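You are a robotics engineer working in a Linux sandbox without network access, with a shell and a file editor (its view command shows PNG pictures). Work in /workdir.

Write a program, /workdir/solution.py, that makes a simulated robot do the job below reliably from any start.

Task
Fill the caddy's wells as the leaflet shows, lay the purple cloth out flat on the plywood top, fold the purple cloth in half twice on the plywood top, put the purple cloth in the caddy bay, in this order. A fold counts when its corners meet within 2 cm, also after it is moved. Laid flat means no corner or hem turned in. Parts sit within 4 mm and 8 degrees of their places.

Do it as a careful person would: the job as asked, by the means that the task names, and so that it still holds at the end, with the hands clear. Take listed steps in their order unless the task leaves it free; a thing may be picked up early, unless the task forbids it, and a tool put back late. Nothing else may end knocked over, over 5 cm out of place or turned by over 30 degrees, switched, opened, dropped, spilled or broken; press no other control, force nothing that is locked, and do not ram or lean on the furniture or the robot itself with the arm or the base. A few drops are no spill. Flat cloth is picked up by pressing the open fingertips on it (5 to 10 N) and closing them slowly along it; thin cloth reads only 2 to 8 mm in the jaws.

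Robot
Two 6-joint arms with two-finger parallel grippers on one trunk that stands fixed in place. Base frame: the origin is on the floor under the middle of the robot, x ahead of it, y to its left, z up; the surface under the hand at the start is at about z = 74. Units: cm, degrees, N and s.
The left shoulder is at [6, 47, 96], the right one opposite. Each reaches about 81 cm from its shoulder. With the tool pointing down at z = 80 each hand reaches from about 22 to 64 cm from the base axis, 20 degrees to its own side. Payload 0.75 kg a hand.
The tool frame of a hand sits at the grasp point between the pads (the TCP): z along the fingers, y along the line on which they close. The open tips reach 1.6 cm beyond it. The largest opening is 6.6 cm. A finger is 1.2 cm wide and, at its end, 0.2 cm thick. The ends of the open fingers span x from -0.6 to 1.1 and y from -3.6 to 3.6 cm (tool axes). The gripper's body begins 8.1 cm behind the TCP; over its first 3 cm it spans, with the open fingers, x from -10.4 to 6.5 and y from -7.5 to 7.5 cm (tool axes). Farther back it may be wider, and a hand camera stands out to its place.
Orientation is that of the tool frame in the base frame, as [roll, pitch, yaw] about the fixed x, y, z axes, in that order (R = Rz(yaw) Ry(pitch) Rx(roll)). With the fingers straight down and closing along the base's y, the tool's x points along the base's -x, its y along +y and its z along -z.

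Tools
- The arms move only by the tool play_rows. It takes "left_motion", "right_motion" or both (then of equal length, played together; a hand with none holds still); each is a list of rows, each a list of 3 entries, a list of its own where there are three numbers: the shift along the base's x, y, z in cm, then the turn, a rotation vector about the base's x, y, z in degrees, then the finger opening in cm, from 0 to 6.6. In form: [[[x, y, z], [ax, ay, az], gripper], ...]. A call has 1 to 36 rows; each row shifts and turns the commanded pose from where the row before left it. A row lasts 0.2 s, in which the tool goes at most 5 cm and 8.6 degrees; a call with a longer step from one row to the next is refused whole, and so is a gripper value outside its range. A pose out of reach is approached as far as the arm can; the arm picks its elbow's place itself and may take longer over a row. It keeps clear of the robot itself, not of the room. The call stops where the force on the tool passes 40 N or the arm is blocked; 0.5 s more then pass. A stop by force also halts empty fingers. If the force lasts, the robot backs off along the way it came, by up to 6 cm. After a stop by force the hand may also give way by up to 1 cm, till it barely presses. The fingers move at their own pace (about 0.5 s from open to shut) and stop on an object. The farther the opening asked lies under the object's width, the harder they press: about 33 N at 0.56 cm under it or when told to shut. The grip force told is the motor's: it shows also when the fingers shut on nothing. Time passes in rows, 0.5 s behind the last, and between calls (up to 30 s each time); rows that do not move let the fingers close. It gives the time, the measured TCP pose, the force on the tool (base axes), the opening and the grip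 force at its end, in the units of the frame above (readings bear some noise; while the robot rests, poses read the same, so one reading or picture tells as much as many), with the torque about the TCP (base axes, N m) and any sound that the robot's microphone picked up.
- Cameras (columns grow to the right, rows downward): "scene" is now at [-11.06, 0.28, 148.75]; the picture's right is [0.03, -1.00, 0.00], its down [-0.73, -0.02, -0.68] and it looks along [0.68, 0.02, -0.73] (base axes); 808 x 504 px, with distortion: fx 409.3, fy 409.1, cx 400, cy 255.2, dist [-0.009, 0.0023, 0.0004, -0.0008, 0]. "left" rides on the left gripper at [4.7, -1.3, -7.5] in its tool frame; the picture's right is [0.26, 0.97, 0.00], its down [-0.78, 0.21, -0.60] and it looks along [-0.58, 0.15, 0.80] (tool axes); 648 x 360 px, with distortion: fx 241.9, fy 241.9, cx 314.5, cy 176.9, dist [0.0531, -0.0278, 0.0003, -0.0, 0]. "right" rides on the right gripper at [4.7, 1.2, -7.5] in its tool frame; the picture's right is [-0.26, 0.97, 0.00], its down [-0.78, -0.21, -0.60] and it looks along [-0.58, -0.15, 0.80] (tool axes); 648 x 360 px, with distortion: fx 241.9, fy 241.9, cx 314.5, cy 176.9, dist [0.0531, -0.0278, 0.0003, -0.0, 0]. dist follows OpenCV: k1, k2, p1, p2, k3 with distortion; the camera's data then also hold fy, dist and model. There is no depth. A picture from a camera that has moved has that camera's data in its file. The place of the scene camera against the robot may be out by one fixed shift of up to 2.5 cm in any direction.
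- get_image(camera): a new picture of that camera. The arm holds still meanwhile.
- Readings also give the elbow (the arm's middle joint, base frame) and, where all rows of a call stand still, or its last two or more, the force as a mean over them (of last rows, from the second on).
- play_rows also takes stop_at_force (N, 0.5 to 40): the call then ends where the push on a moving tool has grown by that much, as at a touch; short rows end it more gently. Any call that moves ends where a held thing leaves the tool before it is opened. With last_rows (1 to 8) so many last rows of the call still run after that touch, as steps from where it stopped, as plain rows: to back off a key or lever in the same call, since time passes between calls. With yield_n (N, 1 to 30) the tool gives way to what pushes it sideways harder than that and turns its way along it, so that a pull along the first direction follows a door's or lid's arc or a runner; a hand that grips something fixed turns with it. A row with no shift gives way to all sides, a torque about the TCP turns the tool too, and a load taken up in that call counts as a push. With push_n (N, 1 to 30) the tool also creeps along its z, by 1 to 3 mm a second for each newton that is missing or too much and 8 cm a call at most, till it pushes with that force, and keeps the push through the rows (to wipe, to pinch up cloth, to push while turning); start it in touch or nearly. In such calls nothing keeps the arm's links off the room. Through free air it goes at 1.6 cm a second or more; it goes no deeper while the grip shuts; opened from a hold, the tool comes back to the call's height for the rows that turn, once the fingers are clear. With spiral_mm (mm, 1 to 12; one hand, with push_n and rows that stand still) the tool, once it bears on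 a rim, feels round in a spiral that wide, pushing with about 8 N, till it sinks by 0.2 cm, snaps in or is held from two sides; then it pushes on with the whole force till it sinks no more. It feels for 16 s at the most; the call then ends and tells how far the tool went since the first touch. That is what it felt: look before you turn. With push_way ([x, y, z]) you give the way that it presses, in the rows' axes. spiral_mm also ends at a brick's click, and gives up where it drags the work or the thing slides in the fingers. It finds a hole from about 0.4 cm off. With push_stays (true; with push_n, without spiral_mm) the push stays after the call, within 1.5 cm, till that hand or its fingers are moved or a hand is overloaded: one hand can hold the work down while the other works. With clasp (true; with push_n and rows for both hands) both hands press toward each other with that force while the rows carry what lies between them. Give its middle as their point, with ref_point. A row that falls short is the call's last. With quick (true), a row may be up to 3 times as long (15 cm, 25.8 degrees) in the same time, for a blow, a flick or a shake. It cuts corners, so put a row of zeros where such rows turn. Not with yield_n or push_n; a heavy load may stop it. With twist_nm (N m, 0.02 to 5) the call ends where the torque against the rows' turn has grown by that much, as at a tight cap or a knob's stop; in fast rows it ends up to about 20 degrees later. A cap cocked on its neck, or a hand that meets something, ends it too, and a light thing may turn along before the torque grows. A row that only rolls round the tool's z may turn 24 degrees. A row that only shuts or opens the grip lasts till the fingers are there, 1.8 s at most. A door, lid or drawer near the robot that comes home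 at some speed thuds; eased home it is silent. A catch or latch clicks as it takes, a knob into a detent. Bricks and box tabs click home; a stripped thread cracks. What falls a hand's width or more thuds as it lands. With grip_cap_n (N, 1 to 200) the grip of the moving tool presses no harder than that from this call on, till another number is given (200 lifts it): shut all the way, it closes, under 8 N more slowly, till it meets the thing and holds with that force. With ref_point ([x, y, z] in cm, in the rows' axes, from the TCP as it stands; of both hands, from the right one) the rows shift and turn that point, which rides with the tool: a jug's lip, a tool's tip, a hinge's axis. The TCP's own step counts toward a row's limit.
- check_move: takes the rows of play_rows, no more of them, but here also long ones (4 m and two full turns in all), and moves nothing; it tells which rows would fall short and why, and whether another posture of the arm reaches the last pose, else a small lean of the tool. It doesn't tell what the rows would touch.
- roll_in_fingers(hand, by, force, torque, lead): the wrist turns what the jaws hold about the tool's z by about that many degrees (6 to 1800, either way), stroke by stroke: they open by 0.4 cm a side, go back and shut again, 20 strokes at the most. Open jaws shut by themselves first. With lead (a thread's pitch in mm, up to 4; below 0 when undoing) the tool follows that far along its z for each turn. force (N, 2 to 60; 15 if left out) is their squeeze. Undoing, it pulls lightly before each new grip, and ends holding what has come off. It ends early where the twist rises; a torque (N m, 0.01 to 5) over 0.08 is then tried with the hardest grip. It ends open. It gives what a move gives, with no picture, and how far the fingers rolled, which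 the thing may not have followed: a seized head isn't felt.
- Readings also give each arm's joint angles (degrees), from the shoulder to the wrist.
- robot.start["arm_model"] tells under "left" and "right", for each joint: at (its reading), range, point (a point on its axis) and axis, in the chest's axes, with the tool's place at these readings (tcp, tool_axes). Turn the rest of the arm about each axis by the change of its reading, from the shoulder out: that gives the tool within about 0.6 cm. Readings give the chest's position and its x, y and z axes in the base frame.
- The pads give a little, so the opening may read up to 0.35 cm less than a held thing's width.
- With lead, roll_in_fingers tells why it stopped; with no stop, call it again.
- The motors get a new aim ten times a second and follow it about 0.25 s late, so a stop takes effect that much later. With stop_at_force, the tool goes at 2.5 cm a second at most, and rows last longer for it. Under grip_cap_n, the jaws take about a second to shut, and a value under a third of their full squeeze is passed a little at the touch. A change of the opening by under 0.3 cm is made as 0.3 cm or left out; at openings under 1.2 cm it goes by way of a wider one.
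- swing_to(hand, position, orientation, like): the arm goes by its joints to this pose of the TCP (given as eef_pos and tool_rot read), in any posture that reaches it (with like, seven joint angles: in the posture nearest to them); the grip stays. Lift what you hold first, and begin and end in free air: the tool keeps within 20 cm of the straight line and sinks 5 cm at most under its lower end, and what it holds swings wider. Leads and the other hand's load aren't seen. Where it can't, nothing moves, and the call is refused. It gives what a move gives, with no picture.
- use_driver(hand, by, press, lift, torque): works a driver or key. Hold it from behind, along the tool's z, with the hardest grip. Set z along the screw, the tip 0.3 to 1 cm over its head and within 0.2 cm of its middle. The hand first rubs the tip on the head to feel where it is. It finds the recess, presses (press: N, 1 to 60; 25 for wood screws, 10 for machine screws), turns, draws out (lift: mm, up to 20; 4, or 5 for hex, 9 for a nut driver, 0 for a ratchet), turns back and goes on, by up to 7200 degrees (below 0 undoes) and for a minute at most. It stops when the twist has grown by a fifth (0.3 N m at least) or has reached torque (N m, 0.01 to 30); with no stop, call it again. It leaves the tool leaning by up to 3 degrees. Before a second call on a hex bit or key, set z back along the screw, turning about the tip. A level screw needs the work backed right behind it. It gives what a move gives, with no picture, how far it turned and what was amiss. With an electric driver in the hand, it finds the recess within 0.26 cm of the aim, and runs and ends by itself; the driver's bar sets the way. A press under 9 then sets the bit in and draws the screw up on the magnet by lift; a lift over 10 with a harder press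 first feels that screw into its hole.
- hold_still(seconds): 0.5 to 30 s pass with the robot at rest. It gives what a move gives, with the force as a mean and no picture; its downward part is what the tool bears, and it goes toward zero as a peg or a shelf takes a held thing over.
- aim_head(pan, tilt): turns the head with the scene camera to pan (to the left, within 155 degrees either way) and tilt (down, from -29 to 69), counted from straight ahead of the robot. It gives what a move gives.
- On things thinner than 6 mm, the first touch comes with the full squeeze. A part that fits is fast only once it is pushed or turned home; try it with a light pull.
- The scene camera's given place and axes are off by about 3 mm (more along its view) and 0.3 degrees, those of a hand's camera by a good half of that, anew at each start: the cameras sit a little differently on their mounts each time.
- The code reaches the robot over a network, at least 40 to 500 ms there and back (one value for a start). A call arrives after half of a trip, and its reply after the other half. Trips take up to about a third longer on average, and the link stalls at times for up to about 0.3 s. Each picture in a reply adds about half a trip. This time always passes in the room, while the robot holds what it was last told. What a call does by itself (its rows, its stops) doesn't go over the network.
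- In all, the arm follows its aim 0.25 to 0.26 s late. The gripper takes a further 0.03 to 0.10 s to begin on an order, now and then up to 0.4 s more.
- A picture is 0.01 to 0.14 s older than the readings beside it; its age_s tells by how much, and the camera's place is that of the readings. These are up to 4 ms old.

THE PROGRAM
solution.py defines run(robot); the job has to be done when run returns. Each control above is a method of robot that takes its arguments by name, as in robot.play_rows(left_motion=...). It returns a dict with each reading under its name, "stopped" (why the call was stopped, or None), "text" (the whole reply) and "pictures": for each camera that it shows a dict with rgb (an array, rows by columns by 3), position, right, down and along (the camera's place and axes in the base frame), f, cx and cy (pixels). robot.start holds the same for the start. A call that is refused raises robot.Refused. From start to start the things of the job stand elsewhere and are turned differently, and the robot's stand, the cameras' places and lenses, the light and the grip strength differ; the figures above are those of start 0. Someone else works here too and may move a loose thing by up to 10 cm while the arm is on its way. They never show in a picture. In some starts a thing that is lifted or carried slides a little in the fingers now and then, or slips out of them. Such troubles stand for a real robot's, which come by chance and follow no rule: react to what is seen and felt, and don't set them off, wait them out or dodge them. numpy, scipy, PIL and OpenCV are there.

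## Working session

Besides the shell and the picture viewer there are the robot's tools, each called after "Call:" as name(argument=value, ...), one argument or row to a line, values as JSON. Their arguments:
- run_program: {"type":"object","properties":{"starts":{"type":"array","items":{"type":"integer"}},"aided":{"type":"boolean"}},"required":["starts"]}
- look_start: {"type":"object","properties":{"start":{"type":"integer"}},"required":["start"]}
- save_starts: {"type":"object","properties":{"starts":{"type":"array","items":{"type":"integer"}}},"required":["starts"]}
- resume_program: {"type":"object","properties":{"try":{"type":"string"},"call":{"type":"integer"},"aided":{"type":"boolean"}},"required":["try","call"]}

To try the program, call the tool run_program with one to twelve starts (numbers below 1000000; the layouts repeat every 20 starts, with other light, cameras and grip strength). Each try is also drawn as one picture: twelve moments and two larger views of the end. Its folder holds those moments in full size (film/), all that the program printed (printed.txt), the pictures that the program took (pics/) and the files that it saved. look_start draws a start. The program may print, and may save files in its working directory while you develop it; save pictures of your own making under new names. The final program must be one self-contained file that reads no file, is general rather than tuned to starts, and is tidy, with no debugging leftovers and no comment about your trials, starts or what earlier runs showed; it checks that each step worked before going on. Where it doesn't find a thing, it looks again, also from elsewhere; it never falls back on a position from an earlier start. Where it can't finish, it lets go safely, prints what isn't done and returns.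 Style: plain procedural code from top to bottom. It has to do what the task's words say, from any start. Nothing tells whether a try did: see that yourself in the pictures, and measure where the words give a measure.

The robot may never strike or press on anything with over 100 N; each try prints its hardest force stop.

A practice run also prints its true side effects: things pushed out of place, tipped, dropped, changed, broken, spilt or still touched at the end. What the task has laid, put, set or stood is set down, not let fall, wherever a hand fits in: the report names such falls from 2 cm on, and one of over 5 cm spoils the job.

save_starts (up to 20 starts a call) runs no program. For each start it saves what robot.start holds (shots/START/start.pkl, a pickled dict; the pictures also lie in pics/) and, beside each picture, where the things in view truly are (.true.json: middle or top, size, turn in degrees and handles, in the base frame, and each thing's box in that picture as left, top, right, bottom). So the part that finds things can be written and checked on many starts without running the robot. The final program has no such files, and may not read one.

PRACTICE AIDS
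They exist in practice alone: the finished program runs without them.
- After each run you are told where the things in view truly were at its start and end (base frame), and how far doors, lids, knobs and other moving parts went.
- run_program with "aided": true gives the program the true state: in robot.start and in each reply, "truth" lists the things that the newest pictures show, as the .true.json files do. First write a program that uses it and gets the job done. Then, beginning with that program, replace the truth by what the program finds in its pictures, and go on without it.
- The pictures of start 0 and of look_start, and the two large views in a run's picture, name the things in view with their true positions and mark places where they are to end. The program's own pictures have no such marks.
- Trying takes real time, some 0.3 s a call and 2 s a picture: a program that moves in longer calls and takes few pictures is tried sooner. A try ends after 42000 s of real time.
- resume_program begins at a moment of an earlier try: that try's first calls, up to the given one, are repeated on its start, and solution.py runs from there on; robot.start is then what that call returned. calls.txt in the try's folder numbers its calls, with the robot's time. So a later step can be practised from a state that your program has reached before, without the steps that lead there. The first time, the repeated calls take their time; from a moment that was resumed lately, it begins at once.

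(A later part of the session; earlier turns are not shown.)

Call:
run_program(
  starts=[1,3,6,8,10,12,13,14,15,16,17,19],
  aided=true,
)

```text
start 1: the program ran to its end; ended at 963 s after 447 calls; force stops 0; side effects: none; picture: runs/021_start1/film.png
truly, at the start (base frame, cm): wax tin middle [49.6, -29.5, 76.4], turned -86.0 degrees; pocket lube can middle [69.6, -33.7, 79.6], turned -148.0 degrees; tyre sealant bottle middle [36.4, -26.4, 78.6], turned -109.0 degrees; chrome polish bottle middle [53.6, -41.4, 78.9], turned -84.0 degrees; visor spray bottle middle [41.5, -46.8, 79.0], turned -127.0 degrees; touch-up paint bottle middle [40.9, -34.1, 77.4], turned -115.0 degrees; spare bulb case middle [65.3, -26.2, 76.9], turned -170.0 degrees; purple cloth middle [45.6, 29.3, 76.3], its own corners [[40.9, 27.5, 74.1], [48.2, 20.4, 74.1], [40.1, 25.0, 78.2], [50.5, 41.7, 74.3]], 21% lying open; plywood top top [66.0, 0.0, 74.0], turned -90.0 degrees; caddy bay top [44.6, -10.0, 74.4], turned -90.0 degrees
truly, at the end (base frame, cm): wax tin middle [62.4, -16.4, 76.8], turned 12.0 degrees; pocket lube can middle [70.2, -13.8, 76.2], turned -178.0 degrees; tyre sealant bottle middle [61.5, -30.0, 79.0], turned 174.0 degrees; chrome polish bottle middle [56.6, -13.7, 79.4], turned 84.0 degrees; visor spray bottle middle [35.1, -23.8, 76.1], turned -171.0 degrees; touch-up paint bottle middle [57.1, -28.2, 78.2], turned -49.0 degrees; spare bulb case middle [64.1, -35.7, 76.9], turned 177.0 degrees; purple cloth middle [45.6, 29.3, 76.3], its own corners [[40.9, 27.5, 74.1], [48.2, 20.4, 74.1], [40.1, 25.0, 78.2], [50.5, 41.7, 74.3]], 21% lying open; plywood top top [66.0, 0.0, 74.0], turned -90.0 degrees; caddy bay top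 [42.7, -20.8, 74.4], turned -96.0 degrees

start 3: the program ran to its end; ended at 840 s after 395 calls; force stops 3, the hardest at 45 N; side effects: none; picture: runs/021_start3/film.png
truly, at the start (base frame, cm): wax tin middle [57.4, -27.3, 76.4], turned 2.0 degrees; pocket lube can middle [41.8, -40.7, 79.6], turned 141.0 degrees; tyre sealant bottle middle [28.7, -23.2, 78.6], turned -77.0 degrees; chrome polish bottle middle [49.5, -27.8, 78.9], turned -168.0 degrees; visor spray bottle middle [26.0, -30.8, 79.0], turned -125.0 degrees; touch-up paint bottle middle [44.4, -20.7, 77.4], turned -94.0 degrees; spare bulb case middle [27.0, -37.5, 76.9], turned 156.0 degrees; purple cloth middle [39.1, 26.7, 76.2], its own corners [[34.0, 25.8, 74.1], [38.4, 16.9, 74.1], [33.3, 25.3, 77.5], [47.1, 34.4, 74.1]], 20% lying open; plywood top top [51.0, 5.0, 74.0], turned -90.0 degrees; caddy bay top [29.6, -5.0, 74.4], turned -90.0 degrees; care kit caddy middle [36.0, -5.0, 75.5], turned -90.0 degrees; leaflet middle [70.7, 2.0, 87.3], turned -83.0 degrees
truly, at the end (base frame, cm): wax tin middle [46.6, -1.7, 76.8], turned 30.0 degrees; pocket lube can middle [46.6, -9.0, 80.0], turned 178.0 degrees; tyre sealant bottle middle [46.6, -15.3, 79.0], turned -2.0 degrees; chrome polish bottle middle [32.1, -0.8, 75.7], turned -92.0 degrees; visor spray bottle middle [40.5, -7.2, 79.4], turned -125.0 degrees; touch-up paint bottle middle [42.6, -9.4, 78.2], turned -28.0 degrees; spare bulb case middle [42.1, -16.0, 78.1], turned -38.0 degrees; purple cloth middle [39.1, 26.7, 76.2], its own corners [[34.0, 25.8, 74.1], [38.4, 16.9, 74.1], [33.3, 25.3, 77.5], [47.1, 34.4, 74.1]], 20% lying open; plywood top top [51.0, 5.0, 74.0], turned -90.0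 degrees; caddy bay top [27.2, -7.4, 74.4], turned -92.0 degrees

start 6: the program ran to its end; ended at 514 s after 256 calls; force stops 0; side effects: none; picture: runs/021_start6/film.png
truly, at the start (base frame, cm): wax tin middle [41.9, -43.8, 76.4], turned 94.0 degrees; pocket lube can middle [32.0, -47.8, 79.6], turned 12.0 degrees; tyre sealant bottle middle [34.4, -38.2, 78.6], turned -178.0 degrees; chrome polish bottle middle [50.7, -43.6, 78.9], turned 71.0 degrees; visor spray bottle middle [65.9, -35.0, 79.0], turned 144.0 degrees; touch-up paint bottle middle [44.1, -53.9, 77.4], turned 45.0 degrees; spare bulb case middle [50.7, -36.0, 76.9], turned 78.0 degrees; purple cloth middle [42.4, 11.0, 76.1], its own corners [[38.2, 8.9, 74.1], [45.3, 1.6, 74.1], [37.3, 6.4, 77.3], [50.3, 18.9, 74.1]], 21% lying open; plywood top top [61.0, -10.0, 74.0], turned -90.0 degrees; caddy bay top [39.6, -20.0, 74.4], turned -90.0 degrees; care kit caddy middle [46.0, -20.0, 75.5], turned -90.0 degrees
truly, at the end (base frame, cm): wax tin middle [58.0, -14.0, 76.8], turned 131.0 degrees; pocket lube can middle [58.2, -21.2, 80.0], turned 39.0 degrees; tyre sealant bottle middle [59.5, -35.9, 75.9], turned 124.0 degrees; chrome polish bottle middle [51.8, -13.4, 79.3], turned 88.0 degrees; visor spray bottle middle [51.6, -19.4, 79.4], turned 167.0 degrees; touch-up paint bottle middle [51.7, -24.1, 77.8], turned 122.0 degrees; spare bulb case middle [51.6, -28.3, 77.3], turned 88.0 degrees; purple cloth middle [42.4, 11.0, 76.1], its own corners [[38.2, 8.9, 74.1], [45.3, 1.6, 74.1], [37.3, 6.4, 77.3], [50.3, 18.9, 74.1]], 21% lying open; plywood top top [61.0, -10.0, 74.0], turned -90.0 degrees; caddy bay top [38.5, -19.9, 74.4], turned -92.0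 degrees

start 8: the program ran to its end; ended at 723 s after 329 calls; force stops 0; side effects: none; picture: runs/021_start8/film.png
truly, at the start (base frame, cm): wax tin middle [39.9, -30.1, 76.4], turned -152.0 degrees; pocket lube can middle [73.6, -28.4, 79.6], turned -55.0 degrees; tyre sealant bottle middle [58.9, -24.6, 78.6], turned -64.0 degrees; chrome polish bottle middle [48.8, -26.7, 78.9], turned 54.0 degrees; visor spray bottle middle [40.3, -21.2, 79.0], turned -109.0 degrees; touch-up paint bottle middle [72.2, -20.5, 77.4], turned 179.0 degrees; spare bulb case middle [48.1, -43.5, 76.9], turned 43.0 degrees; purple cloth middle [52.5, 27.5, 76.3], its own corners [[48.2, 27.2, 74.1], [55.1, 20.8, 74.1], [49.6, 23.5, 80.8], [50.2, 41.1, 74.1]], 21% lying open; plywood top top [61.0, 5.0, 74.0], turned -90.0 degrees; caddy bay top [39.6, -5.0, 74.4], turned -90.0 degrees; care kit caddy middle [46.0, -5.0, 75.5], turned -90.0 degrees
truly, at the end (base frame, cm): wax tin middle [57.5, 0.0, 76.8], turned 152.0 degrees; pocket lube can middle [57.7, -7.2, 80.0], turned -37.0 degrees; tyre sealant bottle middle [57.6, -13.5, 79.0], turned -1.0 degrees; chrome polish bottle middle [50.6, 1.0, 79.5], turned 5.0 degrees; visor spray bottle middle [53.0, -4.1, 80.6], turned -101.0 degrees; touch-up paint bottle middle [51.3, -10.1, 77.8], turned 133.0 degrees; spare bulb case middle [51.3, -14.3, 77.3], turned 89.0 degrees; purple cloth middle [52.5, 27.5, 76.3], its own corners [[48.2, 27.2, 74.1], [55.1, 20.8, 74.1], [49.6, 23.5, 80.8], [50.2, 41.1, 74.1]], 21% lying open; plywood top top [61.0, 5.0, 74.0], turned -90.0 degrees; caddy bay top [38.1, -6.1, 74.4], turned -91.0 degrees

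start 10: the program ran to its end; ended at 583 s after 268 calls; force stops 0; side effects: none; picture: runs/021_start10/film.png
truly, at the start (base frame, cm): wax tin middle [40.5, -29.7, 76.4], turned -179.0 degrees; pocket lube can middle [53.0, -30.2, 79.6], turned -27.0 degrees; tyre sealant bottle middle [44.7, -42.1, 78.6], turned 19.0 degrees; chrome polish bottle middle [61.8, -24.2, 78.9], turned -173.0 degrees; visor spray bottle middle [68.2, -35.7, 79.0], turned 31.0 degrees; touch-up paint bottle middle [60.0, -36.5, 77.4], turned -35.0 degrees; spare bulb case middle [30.3, -37.4, 76.9], turned -26.0 degrees; purple cloth middle [47.3, 30.5, 75.6], its own corners [[41.7, 30.1, 74.1], [48.6, 22.5, 74.1], [53.1, 21.9, 74.1], [53.0, 43.5, 74.3]], 29% lying open; plywood top top [61.0, 0.0, 74.0], turned -90.0 degrees; caddy bay top [39.6, -10.0, 74.4], turned -90.0 degrees; care kit caddy middle [46.0, -10.0, 75.5], turned -90.0 degrees
truly, at the end (base frame, cm): wax tin middle [54.0, -7.2, 76.8], turned -132.0 degrees; pocket lube can middle [67.6, -17.5, 76.2], turned -13.0 degrees; tyre sealant bottle middle [52.5, -20.7, 79.0], turned -8.0 degrees; chrome polish bottle middle [39.6, -5.3, 75.7], turned -98.0 degrees; visor spray bottle middle [47.2, -11.9, 79.4], turned 52.0 degrees; touch-up paint bottle middle [46.5, -16.6, 77.8], turned 14.0 degrees; spare bulb case middle [46.0, -20.9, 77.3], turned -99.0 degrees; purple cloth middle [47.3, 30.5, 75.6], its own corners [[41.7, 30.1, 74.1], [48.6, 22.5, 74.1], [53.1, 21.9, 74.1], [53.0, 43.5, 74.3]], 29% lying open; plywood top top [61.0, 0.0, 74.0], turned -90.0 degrees; caddy bay top [34.0, -11.1, 74.4], turned -98.0 degrees

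start 12: the program ran to its end; ended at 408 s after 206 calls; force stops 0; side effects: none; picture: runs/021_start12/film.png
truly, at the start (base frame, cm): wax tin middle [32.9, -47.6, 76.4], turned -18.0 degrees; pocket lube can middle [62.8, -32.0, 79.6], turned -22.0 degrees; tyre sealant bottle middle [39.6, -37.3, 78.6], turned 20.0 degrees; chrome polish bottle middle [47.2, -54.3, 78.9], turned -101.0 degrees; visor spray bottle middle [53.8, -36.8, 79.0], turned 116.0 degrees; touch-up paint bottle middle [52.0, -30.3, 77.4], turned 163.0 degrees; spare bulb case middle [53.5, -50.6, 76.9], turned 64.0 degrees; purple cloth middle [46.9, 21.9, 76.5], its own corners [[42.8, 20.6, 74.1], [48.3, 16.3, 74.1], [42.2, 22.2, 74.1], [49.4, 33.0, 74.1]], 21% lying open; plywood top top [61.0, -5.0, 74.0], turned -90.0 degrees; caddy bay top [39.6, -15.0, 74.4], turned -90.0 degrees; care kit caddy middle [46.0, -15.0, 75.5], turned -90.0 degrees
truly, at the end (base frame, cm): wax tin middle [57.5, -10.1, 76.8], turned -31.0 degrees; pocket lube can middle [57.7, -17.3, 80.0], turned -3.0 degrees; tyre sealant bottle middle [57.9, -23.8, 79.0], turned 90.0 degrees; chrome polish bottle middle [51.4, -9.6, 79.3], turned -90.0 degrees; visor spray bottle middle [51.5, -15.6, 79.4], turned 40.0 degrees; touch-up paint bottle middle [51.5, -20.4, 77.8], turned 171.0 degrees; spare bulb case middle [51.5, -24.5, 77.3], turned 90.0 degrees; purple cloth middle [46.9, 21.9, 76.5], its own corners [[42.8, 20.6, 74.1], [48.3, 16.3, 74.1], [42.2, 22.2, 74.1], [49.4, 33.0, 74.1]], 21% lying open; plywood top top [61.0, -5.0, 74.0], turned -90.0 degrees; caddy bay top [38.2, -16.4, 74.4], turned -90.0 degrees

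start 13: the program ran to its end; ended at 829 s after 429 calls; force stops 0; side effects: none; picture: runs/021_start13/film.png
truly, at the start (base frame, cm): wax tin middle [55.2, -46.1, 76.4], turned 157.0 degrees; pocket lube can middle [58.0, -32.4, 79.6], turned -39.0 degrees; tyre sealant bottle middle [46.1, -50.7, 78.6], turned -141.0 degrees; chrome polish bottle middle [45.6, -37.2, 78.9], turned 173.0 degrees; visor spray bottle middle [37.9, -30.5, 79.0], turned 116.0 degrees; touch-up paint bottle middle [40.0, -50.5, 77.4], turned -121.0 degrees; spare bulb case middle [34.8, -41.4, 76.9], turned -62.0 degrees; purple cloth middle [53.2, 22.3, 76.1], its own corners [[47.9, 19.9, 74.1], [54.4, 11.6, 74.1], [47.4, 22.5, 77.8], [58.9, 34.5, 74.2]], 22% lying open; plywood top top [61.0, -5.0, 74.0], turned -90.0 degrees; caddy bay top [39.6, -15.0, 74.4], turned -90.0 degrees; care kit caddy middle [46.0, -15.0, 75.5], turned -90.0 degrees
truly, at the end (base frame, cm): wax tin middle [53.6, -12.2, 76.8], turned 180.0 degrees; pocket lube can middle [53.3, -19.5, 80.0], turned -33.0 degrees; tyre sealant bottle middle [54.7, -25.4, 81.6], turned -1.0 degrees; chrome polish bottle middle [47.5, -11.5, 79.3], turned -95.0 degrees; visor spray bottle middle [28.1, -18.2, 76.1], turned -155.0 degrees; touch-up paint bottle middle [48.8, -22.5, 80.4], turned -59.0 degrees; spare bulb case middle [46.4, -26.4, 77.3], turned -94.0 degrees; purple cloth middle [53.2, 22.3, 76.1], its own corners [[47.9, 19.9, 74.1], [54.4, 11.6, 74.1], [47.4, 22.5, 77.8], [58.9, 34.5, 74.2]], 22% lying open; plywood top top [61.0, -5.0, 74.0], turned -90.0 degrees; caddy bay top [33.9, -17.2, 74.4], turned -95.0 degrees

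start 14: the program ran to its end; ended at 443 s after 215 calls; force stops 0; side effects: none; picture: runs/021_start14/film.png
truly, at the start (base frame, cm): wax tin middle [38.1, -29.2, 76.4], turned -86.0 degrees; pocket lube can middle [67.7, -15.8, 79.6], turned -152.0 degrees; tyre sealant bottle middle [35.8, -20.9, 78.6], turned -5.0 degrees; chrome polish bottle middle [47.1, -25.3, 78.9], turned -21.0 degrees; visor spray bottle middle [43.5, -41.8, 79.0], turned 27.0 degrees; touch-up paint bottle middle [53.7, -27.8, 77.4], turned 153.0 degrees; spare bulb case middle [62.6, -31.8, 76.9], turned 59.0 degrees; purple cloth middle [48.6, 28.3, 75.6], its own corners [[44.6, 28.3, 74.1], [47.7, 19.1, 74.1], [42.1, 28.6, 74.1], [57.6, 41.9, 74.4]], 26% lying open; plywood top top [61.0, 5.0, 74.0], turned -90.0 degrees; caddy bay top [39.6, -5.0, 74.4], turned -90.0 degrees; care kit caddy middle [46.0, -5.0, 75.5], turned -90.0 degrees
truly, at the end (base frame, cm): wax tin middle [57.8, 0.4, 76.8], turned -172.0 degrees; pocket lube can middle [58.2, -6.7, 80.0], turned -139.0 degrees; tyre sealant bottle middle [57.9, -14.6, 80.4], turned 89.0 degrees; chrome polish bottle middle [51.6, 0.9, 79.3], turned -89.0 degrees; visor spray bottle middle [51.8, -5.0, 79.4], turned 40.0 degrees; touch-up paint bottle middle [51.5, -9.7, 77.8], turned -154.0 degrees; spare bulb case middle [51.5, -13.9, 77.3], turned 89.0 degrees; purple cloth middle [48.6, 28.3, 75.6], its own corners [[44.6, 28.3, 74.1], [47.7, 19.1, 74.1], [42.1, 28.6, 74.1], [57.6, 41.9, 74.4]], 26% lying open; plywood top top [61.0, 5.0, 74.0], turned -90.0 degrees; caddy bay top [38.5, -5.7, 74.4], turned -91.0 degrees

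start 15: the program ran to its end; ended at 409 s after 208 calls; force stops 0; side effects: none; picture: runs/021_start15/film.png
truly, at the start (base frame, cm): wax tin middle [23.5, -53.4, 76.4], turned 83.0 degrees; pocket lube can middle [28.8, -39.9, 79.6], turned -173.0 degrees; tyre sealant bottle middle [49.7, -50.3, 78.6], turned 140.0 degrees; chrome polish bottle middle [44.2, -39.8, 78.9], turned -99.0 degrees; visor spray bottle middle [51.2, -35.8, 79.0], turned 10.0 degrees; touch-up paint bottle middle [27.0, -30.3, 77.4], turned -88.0 degrees; spare bulb case middle [55.4, -43.7, 76.9], turned -121.0 degrees; purple cloth middle [36.0, 13.9, 76.1], its own corners [[31.0, 13.5, 74.1], [34.5, 4.4, 74.1], [29.8, 14.0, 76.4], [45.8, 21.8, 74.1]], 19% lying open; plywood top top [51.0, -5.0, 74.0], turned -90.0 degrees; caddy bay top [29.6, -15.0, 74.4], turned -90.0 degrees; care kit caddy middle [36.0, -15.0, 75.5], turned -90.0 degrees; leaflet middle [71.9, -16.2, 87.3], turned -87.0 degrees
truly, at the end (base frame, cm): wax tin middle [57.6, -42.5, 76.8], turned -17.0 degrees; pocket lube can middle [52.7, -47.5, 80.0], turned 139.0 degrees; tyre sealant bottle middle [48.0, -52.0, 79.0], turned -139.0 degrees; chrome polish bottle middle [53.9, -37.6, 79.3], turned -138.0 degrees; visor spray bottle middle [49.6, -41.8, 79.4], turned 173.0 degrees; touch-up paint bottle middle [46.2, -44.9, 77.8], turned -136.0 degrees; spare bulb case middle [42.9, -47.9, 77.3], turned 43.0 degrees; purple cloth middle [36.0, 13.9, 76.1], its own corners [[31.0, 13.5, 74.1], [34.5, 4.4, 74.1], [29.8, 14.0, 76.4], [45.8, 21.8, 74.1]], 19% lying open; plywood top top [51.0, -5.0, 74.0], turned -90.0 degrees; caddy bay top [39.9, -32.7, 74.4], turned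 -137.0 degrees; care kit caddy middle [44.3, -37.4, 75.5], turned -137.0 degrees

start 16: the program ran to its end; ended at 512 s after 220 calls; force stops 0; side effects: none; picture: runs/021_start16/film.png
truly, at the start (base frame, cm): wax tin middle [28.7, -21.1, 76.4], turned 107.0 degrees; pocket lube can middle [51.3, -24.0, 79.6], turned -177.0 degrees; tyre sealant bottle middle [51.9, -35.5, 78.6], turned -85.0 degrees; chrome polish bottle middle [66.4, -29.6, 78.9], turned 19.0 degrees; visor spray bottle middle [39.4, -26.8, 79.0], turned 172.0 degrees; touch-up paint bottle middle [61.7, -23.7, 77.4], turned -70.0 degrees; spare bulb case middle [39.8, -35.7, 76.9], turned 91.0 degrees; purple cloth middle [48.1, 30.4, 75.6], its own corners [[44.8, 30.8, 74.1], [45.9, 19.6, 74.1], [41.3, 26.2, 74.6], [58.2, 41.1, 74.1]], 26% lying open; plywood top top [56.0, 5.0, 74.0], turned -90.0 degrees; caddy bay top [34.6, -5.0, 74.4], turned -90.0 degrees; care kit caddy middle [41.0, -5.0, 75.5], turned -90.0 degrees
truly, at the end (base frame, cm): wax tin middle [52.7, 0.3, 76.8], turned 36.0 degrees; pocket lube can middle [53.3, -6.2, 80.2], turned -167.0 degrees; tyre sealant bottle middle [53.3, -11.5, 79.9], turned 1.0 degrees; chrome polish bottle middle [46.6, 0.7, 79.3], turned 91.0 degrees; visor spray bottle middle [46.8, -5.3, 79.4], turned -135.0 degrees; touch-up paint bottle middle [47.1, -10.1, 77.8], turned -55.0 degrees; spare bulb case middle [47.1, -14.4, 77.3], turned 92.0 degrees; purple cloth middle [48.1, 30.4, 75.6], its own corners [[44.8, 30.8, 74.1], [45.9, 19.6, 74.1], [41.3, 26.2, 74.6], [58.2, 41.1, 74.1]], 26% lying open; plywood top top [56.0, 5.0, 74.0], turned -90.0 degrees; caddy bay top [33.7, -6.5, 74.4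], turned -89.0 degrees

start 17: the program ran to its end; ended at 834 s after 392 calls; force stops 0; side effects: none; picture: runs/021_start17/film.png
truly, at the start (base frame, cm): wax tin middle [42.2, -42.9, 76.4], turned -150.0 degrees; pocket lube can middle [56.7, -42.7, 79.6], turned -146.0 degrees; tyre sealant bottle middle [36.6, -27.1, 78.6], turned -162.0 degrees; chrome polish bottle middle [76.3, -35.7, 78.9], turned -2.0 degrees; visor spray bottle middle [59.5, -27.8, 79.0], turned 173.0 degrees; touch-up paint bottle middle [48.6, -23.7, 77.4], turned 178.0 degrees; spare bulb case middle [65.2, -35.0, 76.9], turned 164.0 degrees; purple cloth middle [47.9, 20.8, 76.0], its own corners [[43.1, 20.3, 74.1], [46.3, 9.6, 74.3], [41.8, 19.6, 77.4], [55.8, 31.4, 74.3]], 22% lying open; plywood top top [66.0, 0.0, 74.0], turned -90.0 degrees; caddy bay top [44.6, -10.0, 74.4], turned -90.0 degrees; care kit caddy middle [51.0, -10.0, 75.5], turned -90.0 degrees
truly, at the end (base frame, cm): wax tin middle [61.2, -5.7, 76.8], turned 0.0 degrees; pocket lube can middle [61.4, -13.0, 80.0], turned -71.0 degrees; tyre sealant bottle middle [59.1, -19.4, 79.1], turned 88.0 degrees; chrome polish bottle middle [55.1, -5.1, 79.3], turned -92.0 degrees; visor spray bottle middle [72.9, -31.6, 75.7], turned -33.0 degrees; touch-up paint bottle middle [56.5, -15.3, 80.4], turned -24.0 degrees; spare bulb case middle [65.2, -35.0, 76.9], turned 165.0 degrees; purple cloth middle [47.9, 20.8, 76.0], its own corners [[43.1, 20.3, 74.1], [46.3, 9.6, 74.3], [41.8, 19.6, 77.4], [55.8, 31.4, 74.3]], 22% lying open; plywood top top [66.0, 0.0, 74.0], turned -90.0 degrees; caddy bay top [41.8, -11.6, 74.4], turned -92.0 degrees

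start 19: the program ran to its end; ended at 1109 s after 513 calls; force stops 1, the hardest at 40 N; side effects: none; picture: runs/021_start19/film.png
truly, at the start (base frame, cm): wax tin middle [40.8, -35.6, 76.4], turned 159.0 degrees; pocket lube can middle [64.7, -28.5, 79.6], turned -28.0 degrees; tyre sealant bottle middle [56.4, -22.0, 78.6], turned 84.0 degrees; chrome polish bottle middle [51.8, -33.2, 78.9], turned 70.0 degrees; visor spray bottle middle [39.7, -26.7, 79.0], turned 175.0 degrees; touch-up paint bottle middle [66.3, -18.8, 77.4], turned -43.0 degrees; spare bulb case middle [61.7, -40.8, 76.9], turned 148.0 degrees; purple cloth middle [51.8, 28.7, 76.2], its own corners [[47.2, 27.0, 74.1], [53.7, 18.8, 74.1], [46.0, 26.1, 78.3], [56.6, 40.1, 74.1]], 19% lying open; plywood top top [61.0, 5.0, 74.0], turned -90.0 degrees; caddy bay top [39.6, -5.0, 74.4], turned -90.0 degrees; care kit caddy middle [46.0, -5.0, 75.5], turned -90.0 degrees
truly, at the end (base frame, cm): wax tin middle [48.8, -10.0, 76.8], turned -102.0 degrees; pocket lube can middle [59.9, -38.4, 76.3], turned -54.0 degrees; tyre sealant bottle middle [33.1, -12.6, 79.0], turned -34.0 degrees; chrome polish bottle middle [45.0, -9.7, 79.9], turned 89.0 degrees; visor spray bottle middle [33.4, -17.4, 76.1], turned -97.0 degrees; touch-up paint bottle middle [42.5, -20.2, 77.8], turned 167.0 degrees; spare bulb case middle [62.6, -42.0, 76.9], turned 126.0 degrees; purple cloth middle [51.8, 28.7, 76.2], its own corners [[47.2, 27.0, 74.1], [53.7, 18.8, 74.1], [46.0, 26.1, 78.3], [56.6, 40.1, 74.1]], 19% lying open; plywood top top [61.0, 5.0, 74.0], turned -90.0 degrees; caddy bay top [29.3, -16.1, 74.4], turned -91.0 degrees
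```

```bash
cd /workdir && cut -c1-330 runs/021_start12/log.txt | grep -v "search\|sighting" | head -120
```

```text
[3 4 11] caddy [45.2, -14.01, 74.0] -0.26 383 0.94
[20 30 79] track caddy [-0.0, 0.0, 0.0] -0.25 382 0.94
[20 30 81] survey {'blue': ([0.0, 0.01, 0.0], 0, 0), 'red': ([-0.23, -0.02, 0.0], 0, -4), 'teal': ([0.0, -0.19, 0.0], 0, 0), 'green': ([0.2, -0.69, 0.0], 0, 10), 'orange': ([-0.45, 0.06, 0.0], 0, 0), 'tin': ([-0.1, -0.14, 0.0], 0, 0), 'white': ([-0.2, -0.14, 0.0], 0, -4)}
[20 30 82] plan tin {'cost': 3.4626042748052934, 'grasp': (4.25, 24, 45), 'turn': 345, 'spot': None} least 0.0 2.24
[22 35 94] refine tin [31.83, -46.63, 74.11] -0.0 (126, 0.8936170212765957) 0.11 0.9
[22 35 94] refine green [38.66, -36.4, 74.05] 19.98 (107, 0.8842975206611571) 0.69 0.84
[23 37 97] arrive [[-0.06, -0.02, 0.56]]
[24 37 99] refine tin [31.79, -46.65, 74.11] -0.0 (127, 0.9136690647482014) 0.13 0.88
[24 37 99] approached tin ([-0.3, -0.04, 0.11], 0, 0)
[25 39 102] at grasp [0.03, 0.2, -0.11] [-3.9, -0.5, 4.9]
[26 40 105] closed 5.56 5.62
[29 45 123] load tin [-0.11, 0.0, 0.01] [-0.15, -0.0, 0.07] 104 0.97 ([0.0, -0.03, 0.12], 2, 0)
[29 45 123] well 70 0.99 caddy moved [-0.05, -0.02, 0.0] -0.23 shift [-0.01, 0.0, 0.02]
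[31 49 133] arrive [[-0.17, -0.06, -0.46]]
[32 49 135] load tin [-0.0, 0.0, 0.01] [-0.07, -0.03, 0.03] 101 0.94 ([-0.03, -0.0, 0.14], 1, 0)
[32 49 135] well 42 0.95 caddy moved [-0.01, 0.08, 0.0] -0.34 shift [-0.01, -0.01, 0.03]
[33 50 140] arrive [[-0.01, -0.03, -0.66]]
[34 50 141] load tin [0.23, -0.0, -0.13] [0.17, 3.89, -0.08] 96 0.91 ([-0.04, -0.08, 0.12], 4, 0)
[34 50 141] well 38 0.97 caddy moved [-0.0, 0.1, 0.0] -0.44 shift [-0.0, -0.01, 0.01]
[35 52 146] arrive [[-0.1, -0.04, -0.57]]
[36 52 148] load tin [0.14, -0.01, -0.08] [0.12, 2.45, -0.06] 96 0.92 ([-0.0, -0.01, 0.08], 3, 0)
[36 52 148] well 40 1.0 caddy moved [-0.01, 0.1, 0.0] -0.44 shift [-0.0, -0.02, 0.01]
[36 52 148] entry [-0.27, -0.23, 2.56] true ([-0.21, -0.22, 2.5], 3, 0, 'caddy', [46.0, -15.0], -90.0)
[37 71 217] pushed 71.3 t: 71.3 left_eef_pos: [27.91, 58.1, 106.65] left_tool_rot: [-178.4, -0.1, -179.8] left_contact_force: [0.0, -0.7, 0.1] left_mean force: [-0.53, -0.46, 0.01] left_ft_torque: [-0.02, 0.0, 0.03] left_opening: 6.61 left_gripper_force: 0.1 left_joint angles: [-28.0, -21.0, 0.0, 110.1, 1.3, 91.7, -27.8] left_el
[38 71 220] load tin [-0.12, 0.02, -0.34] [-0.14, 0.06, 0.08] 67 0.68 ([-0.03, -0.05, 0.05], 0, 0)
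[38 71 220] left [-0.31, -0.29, 0.03] [-7.8, -6.8, 13.4] true ([-0.11, -0.02, -0.0], 0, 0, 'caddy', [45.8, -15.3], -90.0)
[39 74 227] STOPPED ['right'] out of reach [(array([57.7, -7.9, 79.1]), array([ 0.7,  0.3, -0.7]))]
[41 76 234] seated? tin [-0.11, 0.15, 0.22] [-1.02, 0.09, -0.0] 11 0.1 true ([-0.1, -0.14, -0.0], 0, 0, 'caddy', [44.4, -16.5], -89.0)
[46 81 251] track caddy [-1.58, -1.5, 0.0] 0.47 342 0.27
[46 81 253] survey {'blue': ([0.0, 0.01, 0.0], 0, 0), 'red': ([-0.23, -0.02, 0.0], 0, -4), 'teal': ([0.0, -0.19, 0.0], 0, 0), 'green': ([0.2, -0.69, 0.0], 0, 10), 'orange': ([-0.36, 0.14, 0.0], 0, 0), 'tin': ([1.55, -0.24, -0.4], 0, 0), 'white': ([-0.2, -0.14, 0.0], 0, -4)}
[46 81 253] plan tin {'cost': 7.2812599501354125, 'grasp': (4.25, -16, 195), 'turn': 45, 'spot': None} least 4.02 2.16
[48 90 271] refine tin [56.29, -9.08, 74.56] 0.0 (69, 1.0) 0.0 1.0
[48 90 272] plan tin {'cost': 2.52770753208153, 'grasp': (4.25, 16, 30), 'turn': 0, 'spot': None} least 0.37 2.16
[50 96 287] refine tin [56.46, -8.95, 74.18] -0.0 (74, 0.46835443037974683) 0.08 0.97
[55 101 303] track caddy [0.01, 0.0, 0.0] 0.45 334 0.95
[55 101 305] survey {'blue': ([0.0, 0.01, 0.0], 0, 0), 'red': ([-0.23, -0.02, 0.0], 0, -4), 'teal': ([0.0, -0.19, 0.0], 0, 0), 'green': ([0.2, -0.69, 0.0], 0, 10), 'orange': ([-0.2, -0.19, 0.0], 0, 0), 'tin': ([1.47, -0.32, -0.4], 0, 0), 'white': ([-0.03, -0.22, 0.0], 0, -4)}
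[55 101 305] plan tin {'cost': 6.940861511089031, 'grasp': (4.25, -16, 195), 'turn': 45, 'spot': None} least 4.02 2.16
[57 109 323] refine tin [56.3, -9.09, 74.56] 0.0 (69, 1.0) 0.0 1.0
[57 109 324] plan tin {'cost': 2.527624448053409, 'grasp': (4.25, 16, 30), 'turn': 0, 'spot': None} least 0.37 2.16
[59 115 339] refine tin [56.48, -8.95, 74.18] 0.0 (70, 0.4430379746835443) 0.08 0.97
[64 121 353] track caddy [0.01, 0.0, 0.0] 0.46 332 0.94
[64 121 355] survey {'blue': ([0.0, 0.01, 0.0], 0, 0), 'red': ([-0.23, -0.02, 0.0], 0, -4), 'teal': ([0.0, -0.19, 0.0], 0, 0), 'green': ([0.2, -0.69, 0.0], 0, 10), 'orange': ([-0.2, 0.06, 0.0], 0, 0), 'tin': ([1.55, -0.24, -0.4], 0, 0), 'white': ([-0.2, -0.14, 0.0], 0, -4)}
[64 121 355] plan tin {'cost': 7.2812599501354125, 'grasp': (4.25, -16, 195), 'turn': 45, 'spot': None} least 4.02 2.16
[66 129 374] refine tin [56.26, -9.09, 74.52] 0.0 (69, 1.0) 0.0 1.0
[66 129 375] plan tin {'cost': 2.5277975085649014, 'grasp': (4.25, 16, 30), 'turn': 0, 'spot': None} least 0.37 2.16
[68 135 390] refine tin [56.16, -9.1, 74.48] -0.0 (114, 0.7215189873417721) 0.08 0.97
[69 137 394] arrive [[-0.92, -0.87, -2.07]]
[70 138 397] arrive [[0.11, -0.24, -0.45]]
[71 138 398] refine tin [56.63, -8.94, 74.08] 0.0 (38, 0.24516129032258063) 0.07 0.98
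[77 145 417] track caddy [0.01, 0.0, 0.0] 0.45 333 0.95
[77 145 419] survey {'blue': ([0.0, 0.01, 0.0], 0, 0), 'red': ([-0.23, -0.02, 0.0], 0, -4), 'teal': ([0.0, -0.19, 0.0], 0, 0), 'green': ([0.2, -0.69, 0.0], 0, 10), 'orange': ([-0.36, 0.14, 0.0], 0, 0), 'tin': ([1.55, -0.24, -0.4], 0, 0), 'white': ([-0.2, -0.14, 0.0], 0, -4)}
[77 145 421] plan blue {'cost': 2.898006440570366, 'grasp': (6.3999999999999995, 8, 15), 'turn': 15, 'spot': None} least 0.17 2.73
[79 152 435] refine blue [61.84, -31.08, 73.93] -0.0 (134, 0.8535031847133758) 0.87 1.0
[80 154 438] arrive [[0.24, 0.49, 0.46]]
[81 155 440] arrive [[-0.09, 0.04, -0.64]]
[82 155 442] refine blue [61.87, -31.06, 73.94] -0.0 (132, 0.8354430379746836) 0.86 1.0
[82 155 442] approached blue ([-0.13, -0.08, -0.06], 0, 0)
[83 157 446] at grasp [0.3, -0.02, -0.16] [-15.3, -3.2, 2.8]
[84 159 450] closed 4.38 4.48
[87 162 463] load blue [0.12, -0.01, -0.09] [0.06, 0.14, -0.0] 70 0.79 ([-0.03, -0.12, 0.07], 2, 0)
[87 162 463] well 65 0.81 caddy moved [-0.06, 0.09, 0.0] 0.4 shift [0.02, -0.04, 0.06]
[89 166 476] arrive [[-0.03, -0.03, 0.45]]
[90 166 477] load blue [-0.0, 0.03, -0.0] [-0.16, -0.01, 0.02] 71 0.81 ([-0.07, -0.05, 0.1], 0, 0)
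[90 166 477] well 51 0.72 caddy moved [-0.03, 0.06, 0.0] 0.41 shift [0.02, -0.05, 0.07]
[90 166 477] entry [0.05, -0.1, 3.63] true ([-0.02, -0.12, 3.6], 0, 0, 'caddy', [44.4, -16.5], -89.0)
[91 185 546] pushed 185.3 t: 185.3 left_eef_pos: [27.92, 58.11, 106.63] left_tool_rot: [-178.4, -0.1, -179.8] left_contact_force: [-0.1, -0.1, -0.2] left_mean force: [-0.08, -0.05, -0.04] left_ft_torque: [0.0, 0.0, 0.0] left_opening: 6.61 left_gripper_force: 0.0 left_joint angles: [-28.0, -20.9, 0.0, 110.1, 1.4, 91.7, -27.8] lef
[92 185 549] load blue [0.26, 0.02, -0.14] [-0.12, 2.25, 0.02] 61 0.68 ([-0.14, -0.06, 0.08], 0, 0)
[92 185 549] left [0.03, -0.14, 0.0] [8.5, 4.6, 9.1] true ([0.08, 0.08, 0.0], 0, 0, 'caddy', [44.4, -16.7], -89.0)
[93 188 556] STOPPED ['right'] out of reach [(array([ 56.8, -16.2,  81.4]), array([-5.2, -2.6,  0.1]))]
[95 189 562] seated? blue [-0.0, -0.13, 0.08] [0.17, 0.79, 0.02] 106 0.91 true ([0.08, 0.08, 0.0], 0, 0, 'caddy', [44.4, -16.7], -89.0)
[95 189 563] plan green {'cost': 2.2245122643029345, 'grasp': (4.3999999999999995, 0, 0), 'turn': 90, 'spot': None} least 0.01 2.15
[97 193 571] refine green [38.65, -36.33, 74.07] 19.31 (115, 0.9274193548387096) 0.65 0.95
[97 193 571] refine teal [52.92, -35.83, 73.96] 0.0 (110, 0.88) 0.36 1.0
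[97 193 571] refine orange [51.15, -29.26, 73.98] 0.0 (78, 0.8764044943820225) 0.34 0.76
[97 193 573] plan green {'cost': 2.155922244697975, 'grasp': (4.3999999999999995, 0, 0), 'turn': 90, 'spot': None} least 0.01 2.15
[99 196 580] refine green [38.64, -36.33, 74.06] 20.0 (122, 0.9838709677419355) 0.65 0.95
[99 196 580] refine teal [52.9, -35.84, 73.98] -0.0 (110, 0.88) 0.35 1.0
[99 196 580] refine orange [51.13, -29.28, 73.99] -0.0 (74, 0.8314606741573034) 0.34 0.78
[100 197 584] arrive [[-0.63, 0.03, -0.52]]
[101 199 587] arrive [[-0.66, 0.07, -0.43]]
[102 199 588] refine green [38.63, -36.31, 74.04] 19.89 (119, 0.9754098360655737) 0.64 0.95
[103 200 592] arrive [[-0.05, 0.0, -0.09]]
[104 200 593] refine green [38.6, -36.33, 74.08] 19.43 (114, 0.9193548387096774) 0.63 0.94
[104 200 593] approached green ([-0.18, -0.05, 0.08], 0, -1)
[105 202 598] at grasp [-0.49, 0.07, -0.34] [2.0, 0.8, 4.0]
[106 204 601] at grasp [-0.13, 0.02, -0.05] [4.2, 2.2, 3.7]
[107 205 604] closed 3.64 3.8
[110 209 622] load green [-0.0, -0.0, 0.13] [-0.08, 0.5, -0.04] 77 0.91 ([0.03, -0.06, -0.03], 1, 0)
[110 209 622] well 60 0.76 caddy moved [0.16, -0.2, 0.0] 0.43 shift [0.05, -0.05, 0.11]
[112 213 632] arrive [[0.01, 0.07, -0.38]]
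[113 213 633] load green [0.01, -0.0, -0.04] [0.01, 0.06, -0.04] 77 0.91 ([-0.04, -0.13, -0.04], 0, 0)
[113 213 633] well 29 0.59 caddy moved [0.03, -0.05, 0.0] 0.52 shift [-0.03, -0.01, 0.01]
[113 213 633] entry [0.05, -0.1, 2.85] true ([0.18, -0.0, 3.0], 0, -1, 'caddy', [44.4, -16.7], -89.0)
[114 232 708] pushed 231.7 t: 231.7 left_eef_pos: [27.92, 58.11, 106.63] left_tool_rot: [-178.4, -0.1, -179.8] left_contact_force: [0.2, 0.5, 0.7] left_mean force: [0.03, 0.02, -0.03] left_ft_torque: [-0.01, -0.02, 0.02] left_opening: 6.61 left_gripper_force: 0.0 left_joint angles: [-28.0, -20.9, 0.0, 110.1, 1.4, 91.7, -27.8] le
[115 232 709] load green [-0.01, 0.0, -0.09] [-0.28, 0.06, 0.01] 65 0.77 ([-0.03, -0.07, -0.02], 1, 0)
[115 232 709] left [0.19, 0.12, -0.13] [4.8, 1.7, 10.2] true ([-0.22, 0.1, 0.0], 1, 0, 'caddy', [44.8, -16.7], -89.0)
[118 236 725] seated? green [-0.13, -0.25, 0.06] [0.5, -0.12, 0.42] 75 0.9 true ([0.1, -0.07, 0.0], 0, 0, 'caddy', [44.3, -16.6], -90.0)
[118 236 726] plan red {'cost': 2.6286412335150398, 'grasp': (5.000000000000001, 8, 180), 'turn': 180, 'spot': None} least 0.03 2.43
[120 241 739] refine red [46.19, -53.31, 73.95] 169.04 (108, 0.8571428571428571) 0.53 0.93
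[121 242 743] arrive [[-0.49, -0.14, -0.69]]
[122 243 745] arrive [[-0.58, -0.15, -0.62]]
[123 243 747] refine red [46.19, -53.31, 73.94] 169.2 (110, 0.873015873015873) 0.52 0.92
[124 245 749] arrive [[-0.27, 0.01, -0.41]]
[125 245 751] refine red [46.19, -53.31, 73.98] 169.33 (112, 0.8888888888888888) 0.52 0.92
[125 245 751] approached red ([-0.23, -0.03, -0.02], 0, 0)
[126 247 756] at grasp [-0.33, 0.06, -0.53] [-2.4, 0.2, 4.6]
[127 248 758] at grasp [-0.25, 0.05, -0.17] [0.7, -1.1, 3.8]
[128 250 761] closed 4.93 5.0
[131 254 778] load red [0.09, 0.03, 0.0] [-0.05, 0.71, 0.09] 89 0.93 ([0.04, -0.02, 0.14], 1, 1)
[131 254 778] well 112 0.96 caddy moved [-0.1, -0.05, 0.0] -0.01 shift [-0.03, -0.05, -0.05]
[133 258 787] arrive [[0.25, -0.13, -0.06]]
[134 259 791] arrive [[0.07, -0.13, -0.39]]
[135 259 792] load red [-0.0, 0.01, 0.0] [-0.05, -0.02, 0.09] 89 0.93 ([0.01, 0.02, 0.14], 1, 0)
[135 259 792] well 83 0.79 caddy moved [-0.07, 0.03, 0.0] 0.04 shift [-0.03, -0.01, -0.0]
[136 260 796] arrive [[-0.04, -0.19, -0.45]]
[137 260 797] load red [0.0, 0.0, -0.0] [0.0, -0.0, 0.06] 89 0.93 ([-0.0, 0.04, 0.13], 1, 0)
[137 260 797] well 80 0.83 caddy moved [-0.01, 0.02, 0.0] -0.18 shift [-0.02, -0.01, 0.03]
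[137 260 797] entry [-0.12, -0.2, 2.7] true ([-0.11, -0.21, 2.6], 1, 0, 'caddy', [44.3, -16.6], -90.0)
[138 280 877] pushed 279.7 t: 279.7 left_eef_pos: [27.92, 58.11, 106.63] left_tool_rot: [-178.4, -0.1, -179.8] left_contact_force: [-0.2, 0.2, 0.2] left_mean force: [-0.02, -0.06, -0.04] left_ft_torque: [0.03, -0.01, 0.01] left_opening: 6.61 left_gripper_force: 0.1 left_joint angles: [-28.0, -20.9, 0.0, 110.1, 1.4, 91.7, -27.8] 
[139 280 879] load red [0.04, -0.01, -0.04] [0.13, 0.99, 0.03] 57 0.6 ([-0.03, 0.13, 0.11], 1, 0)
```

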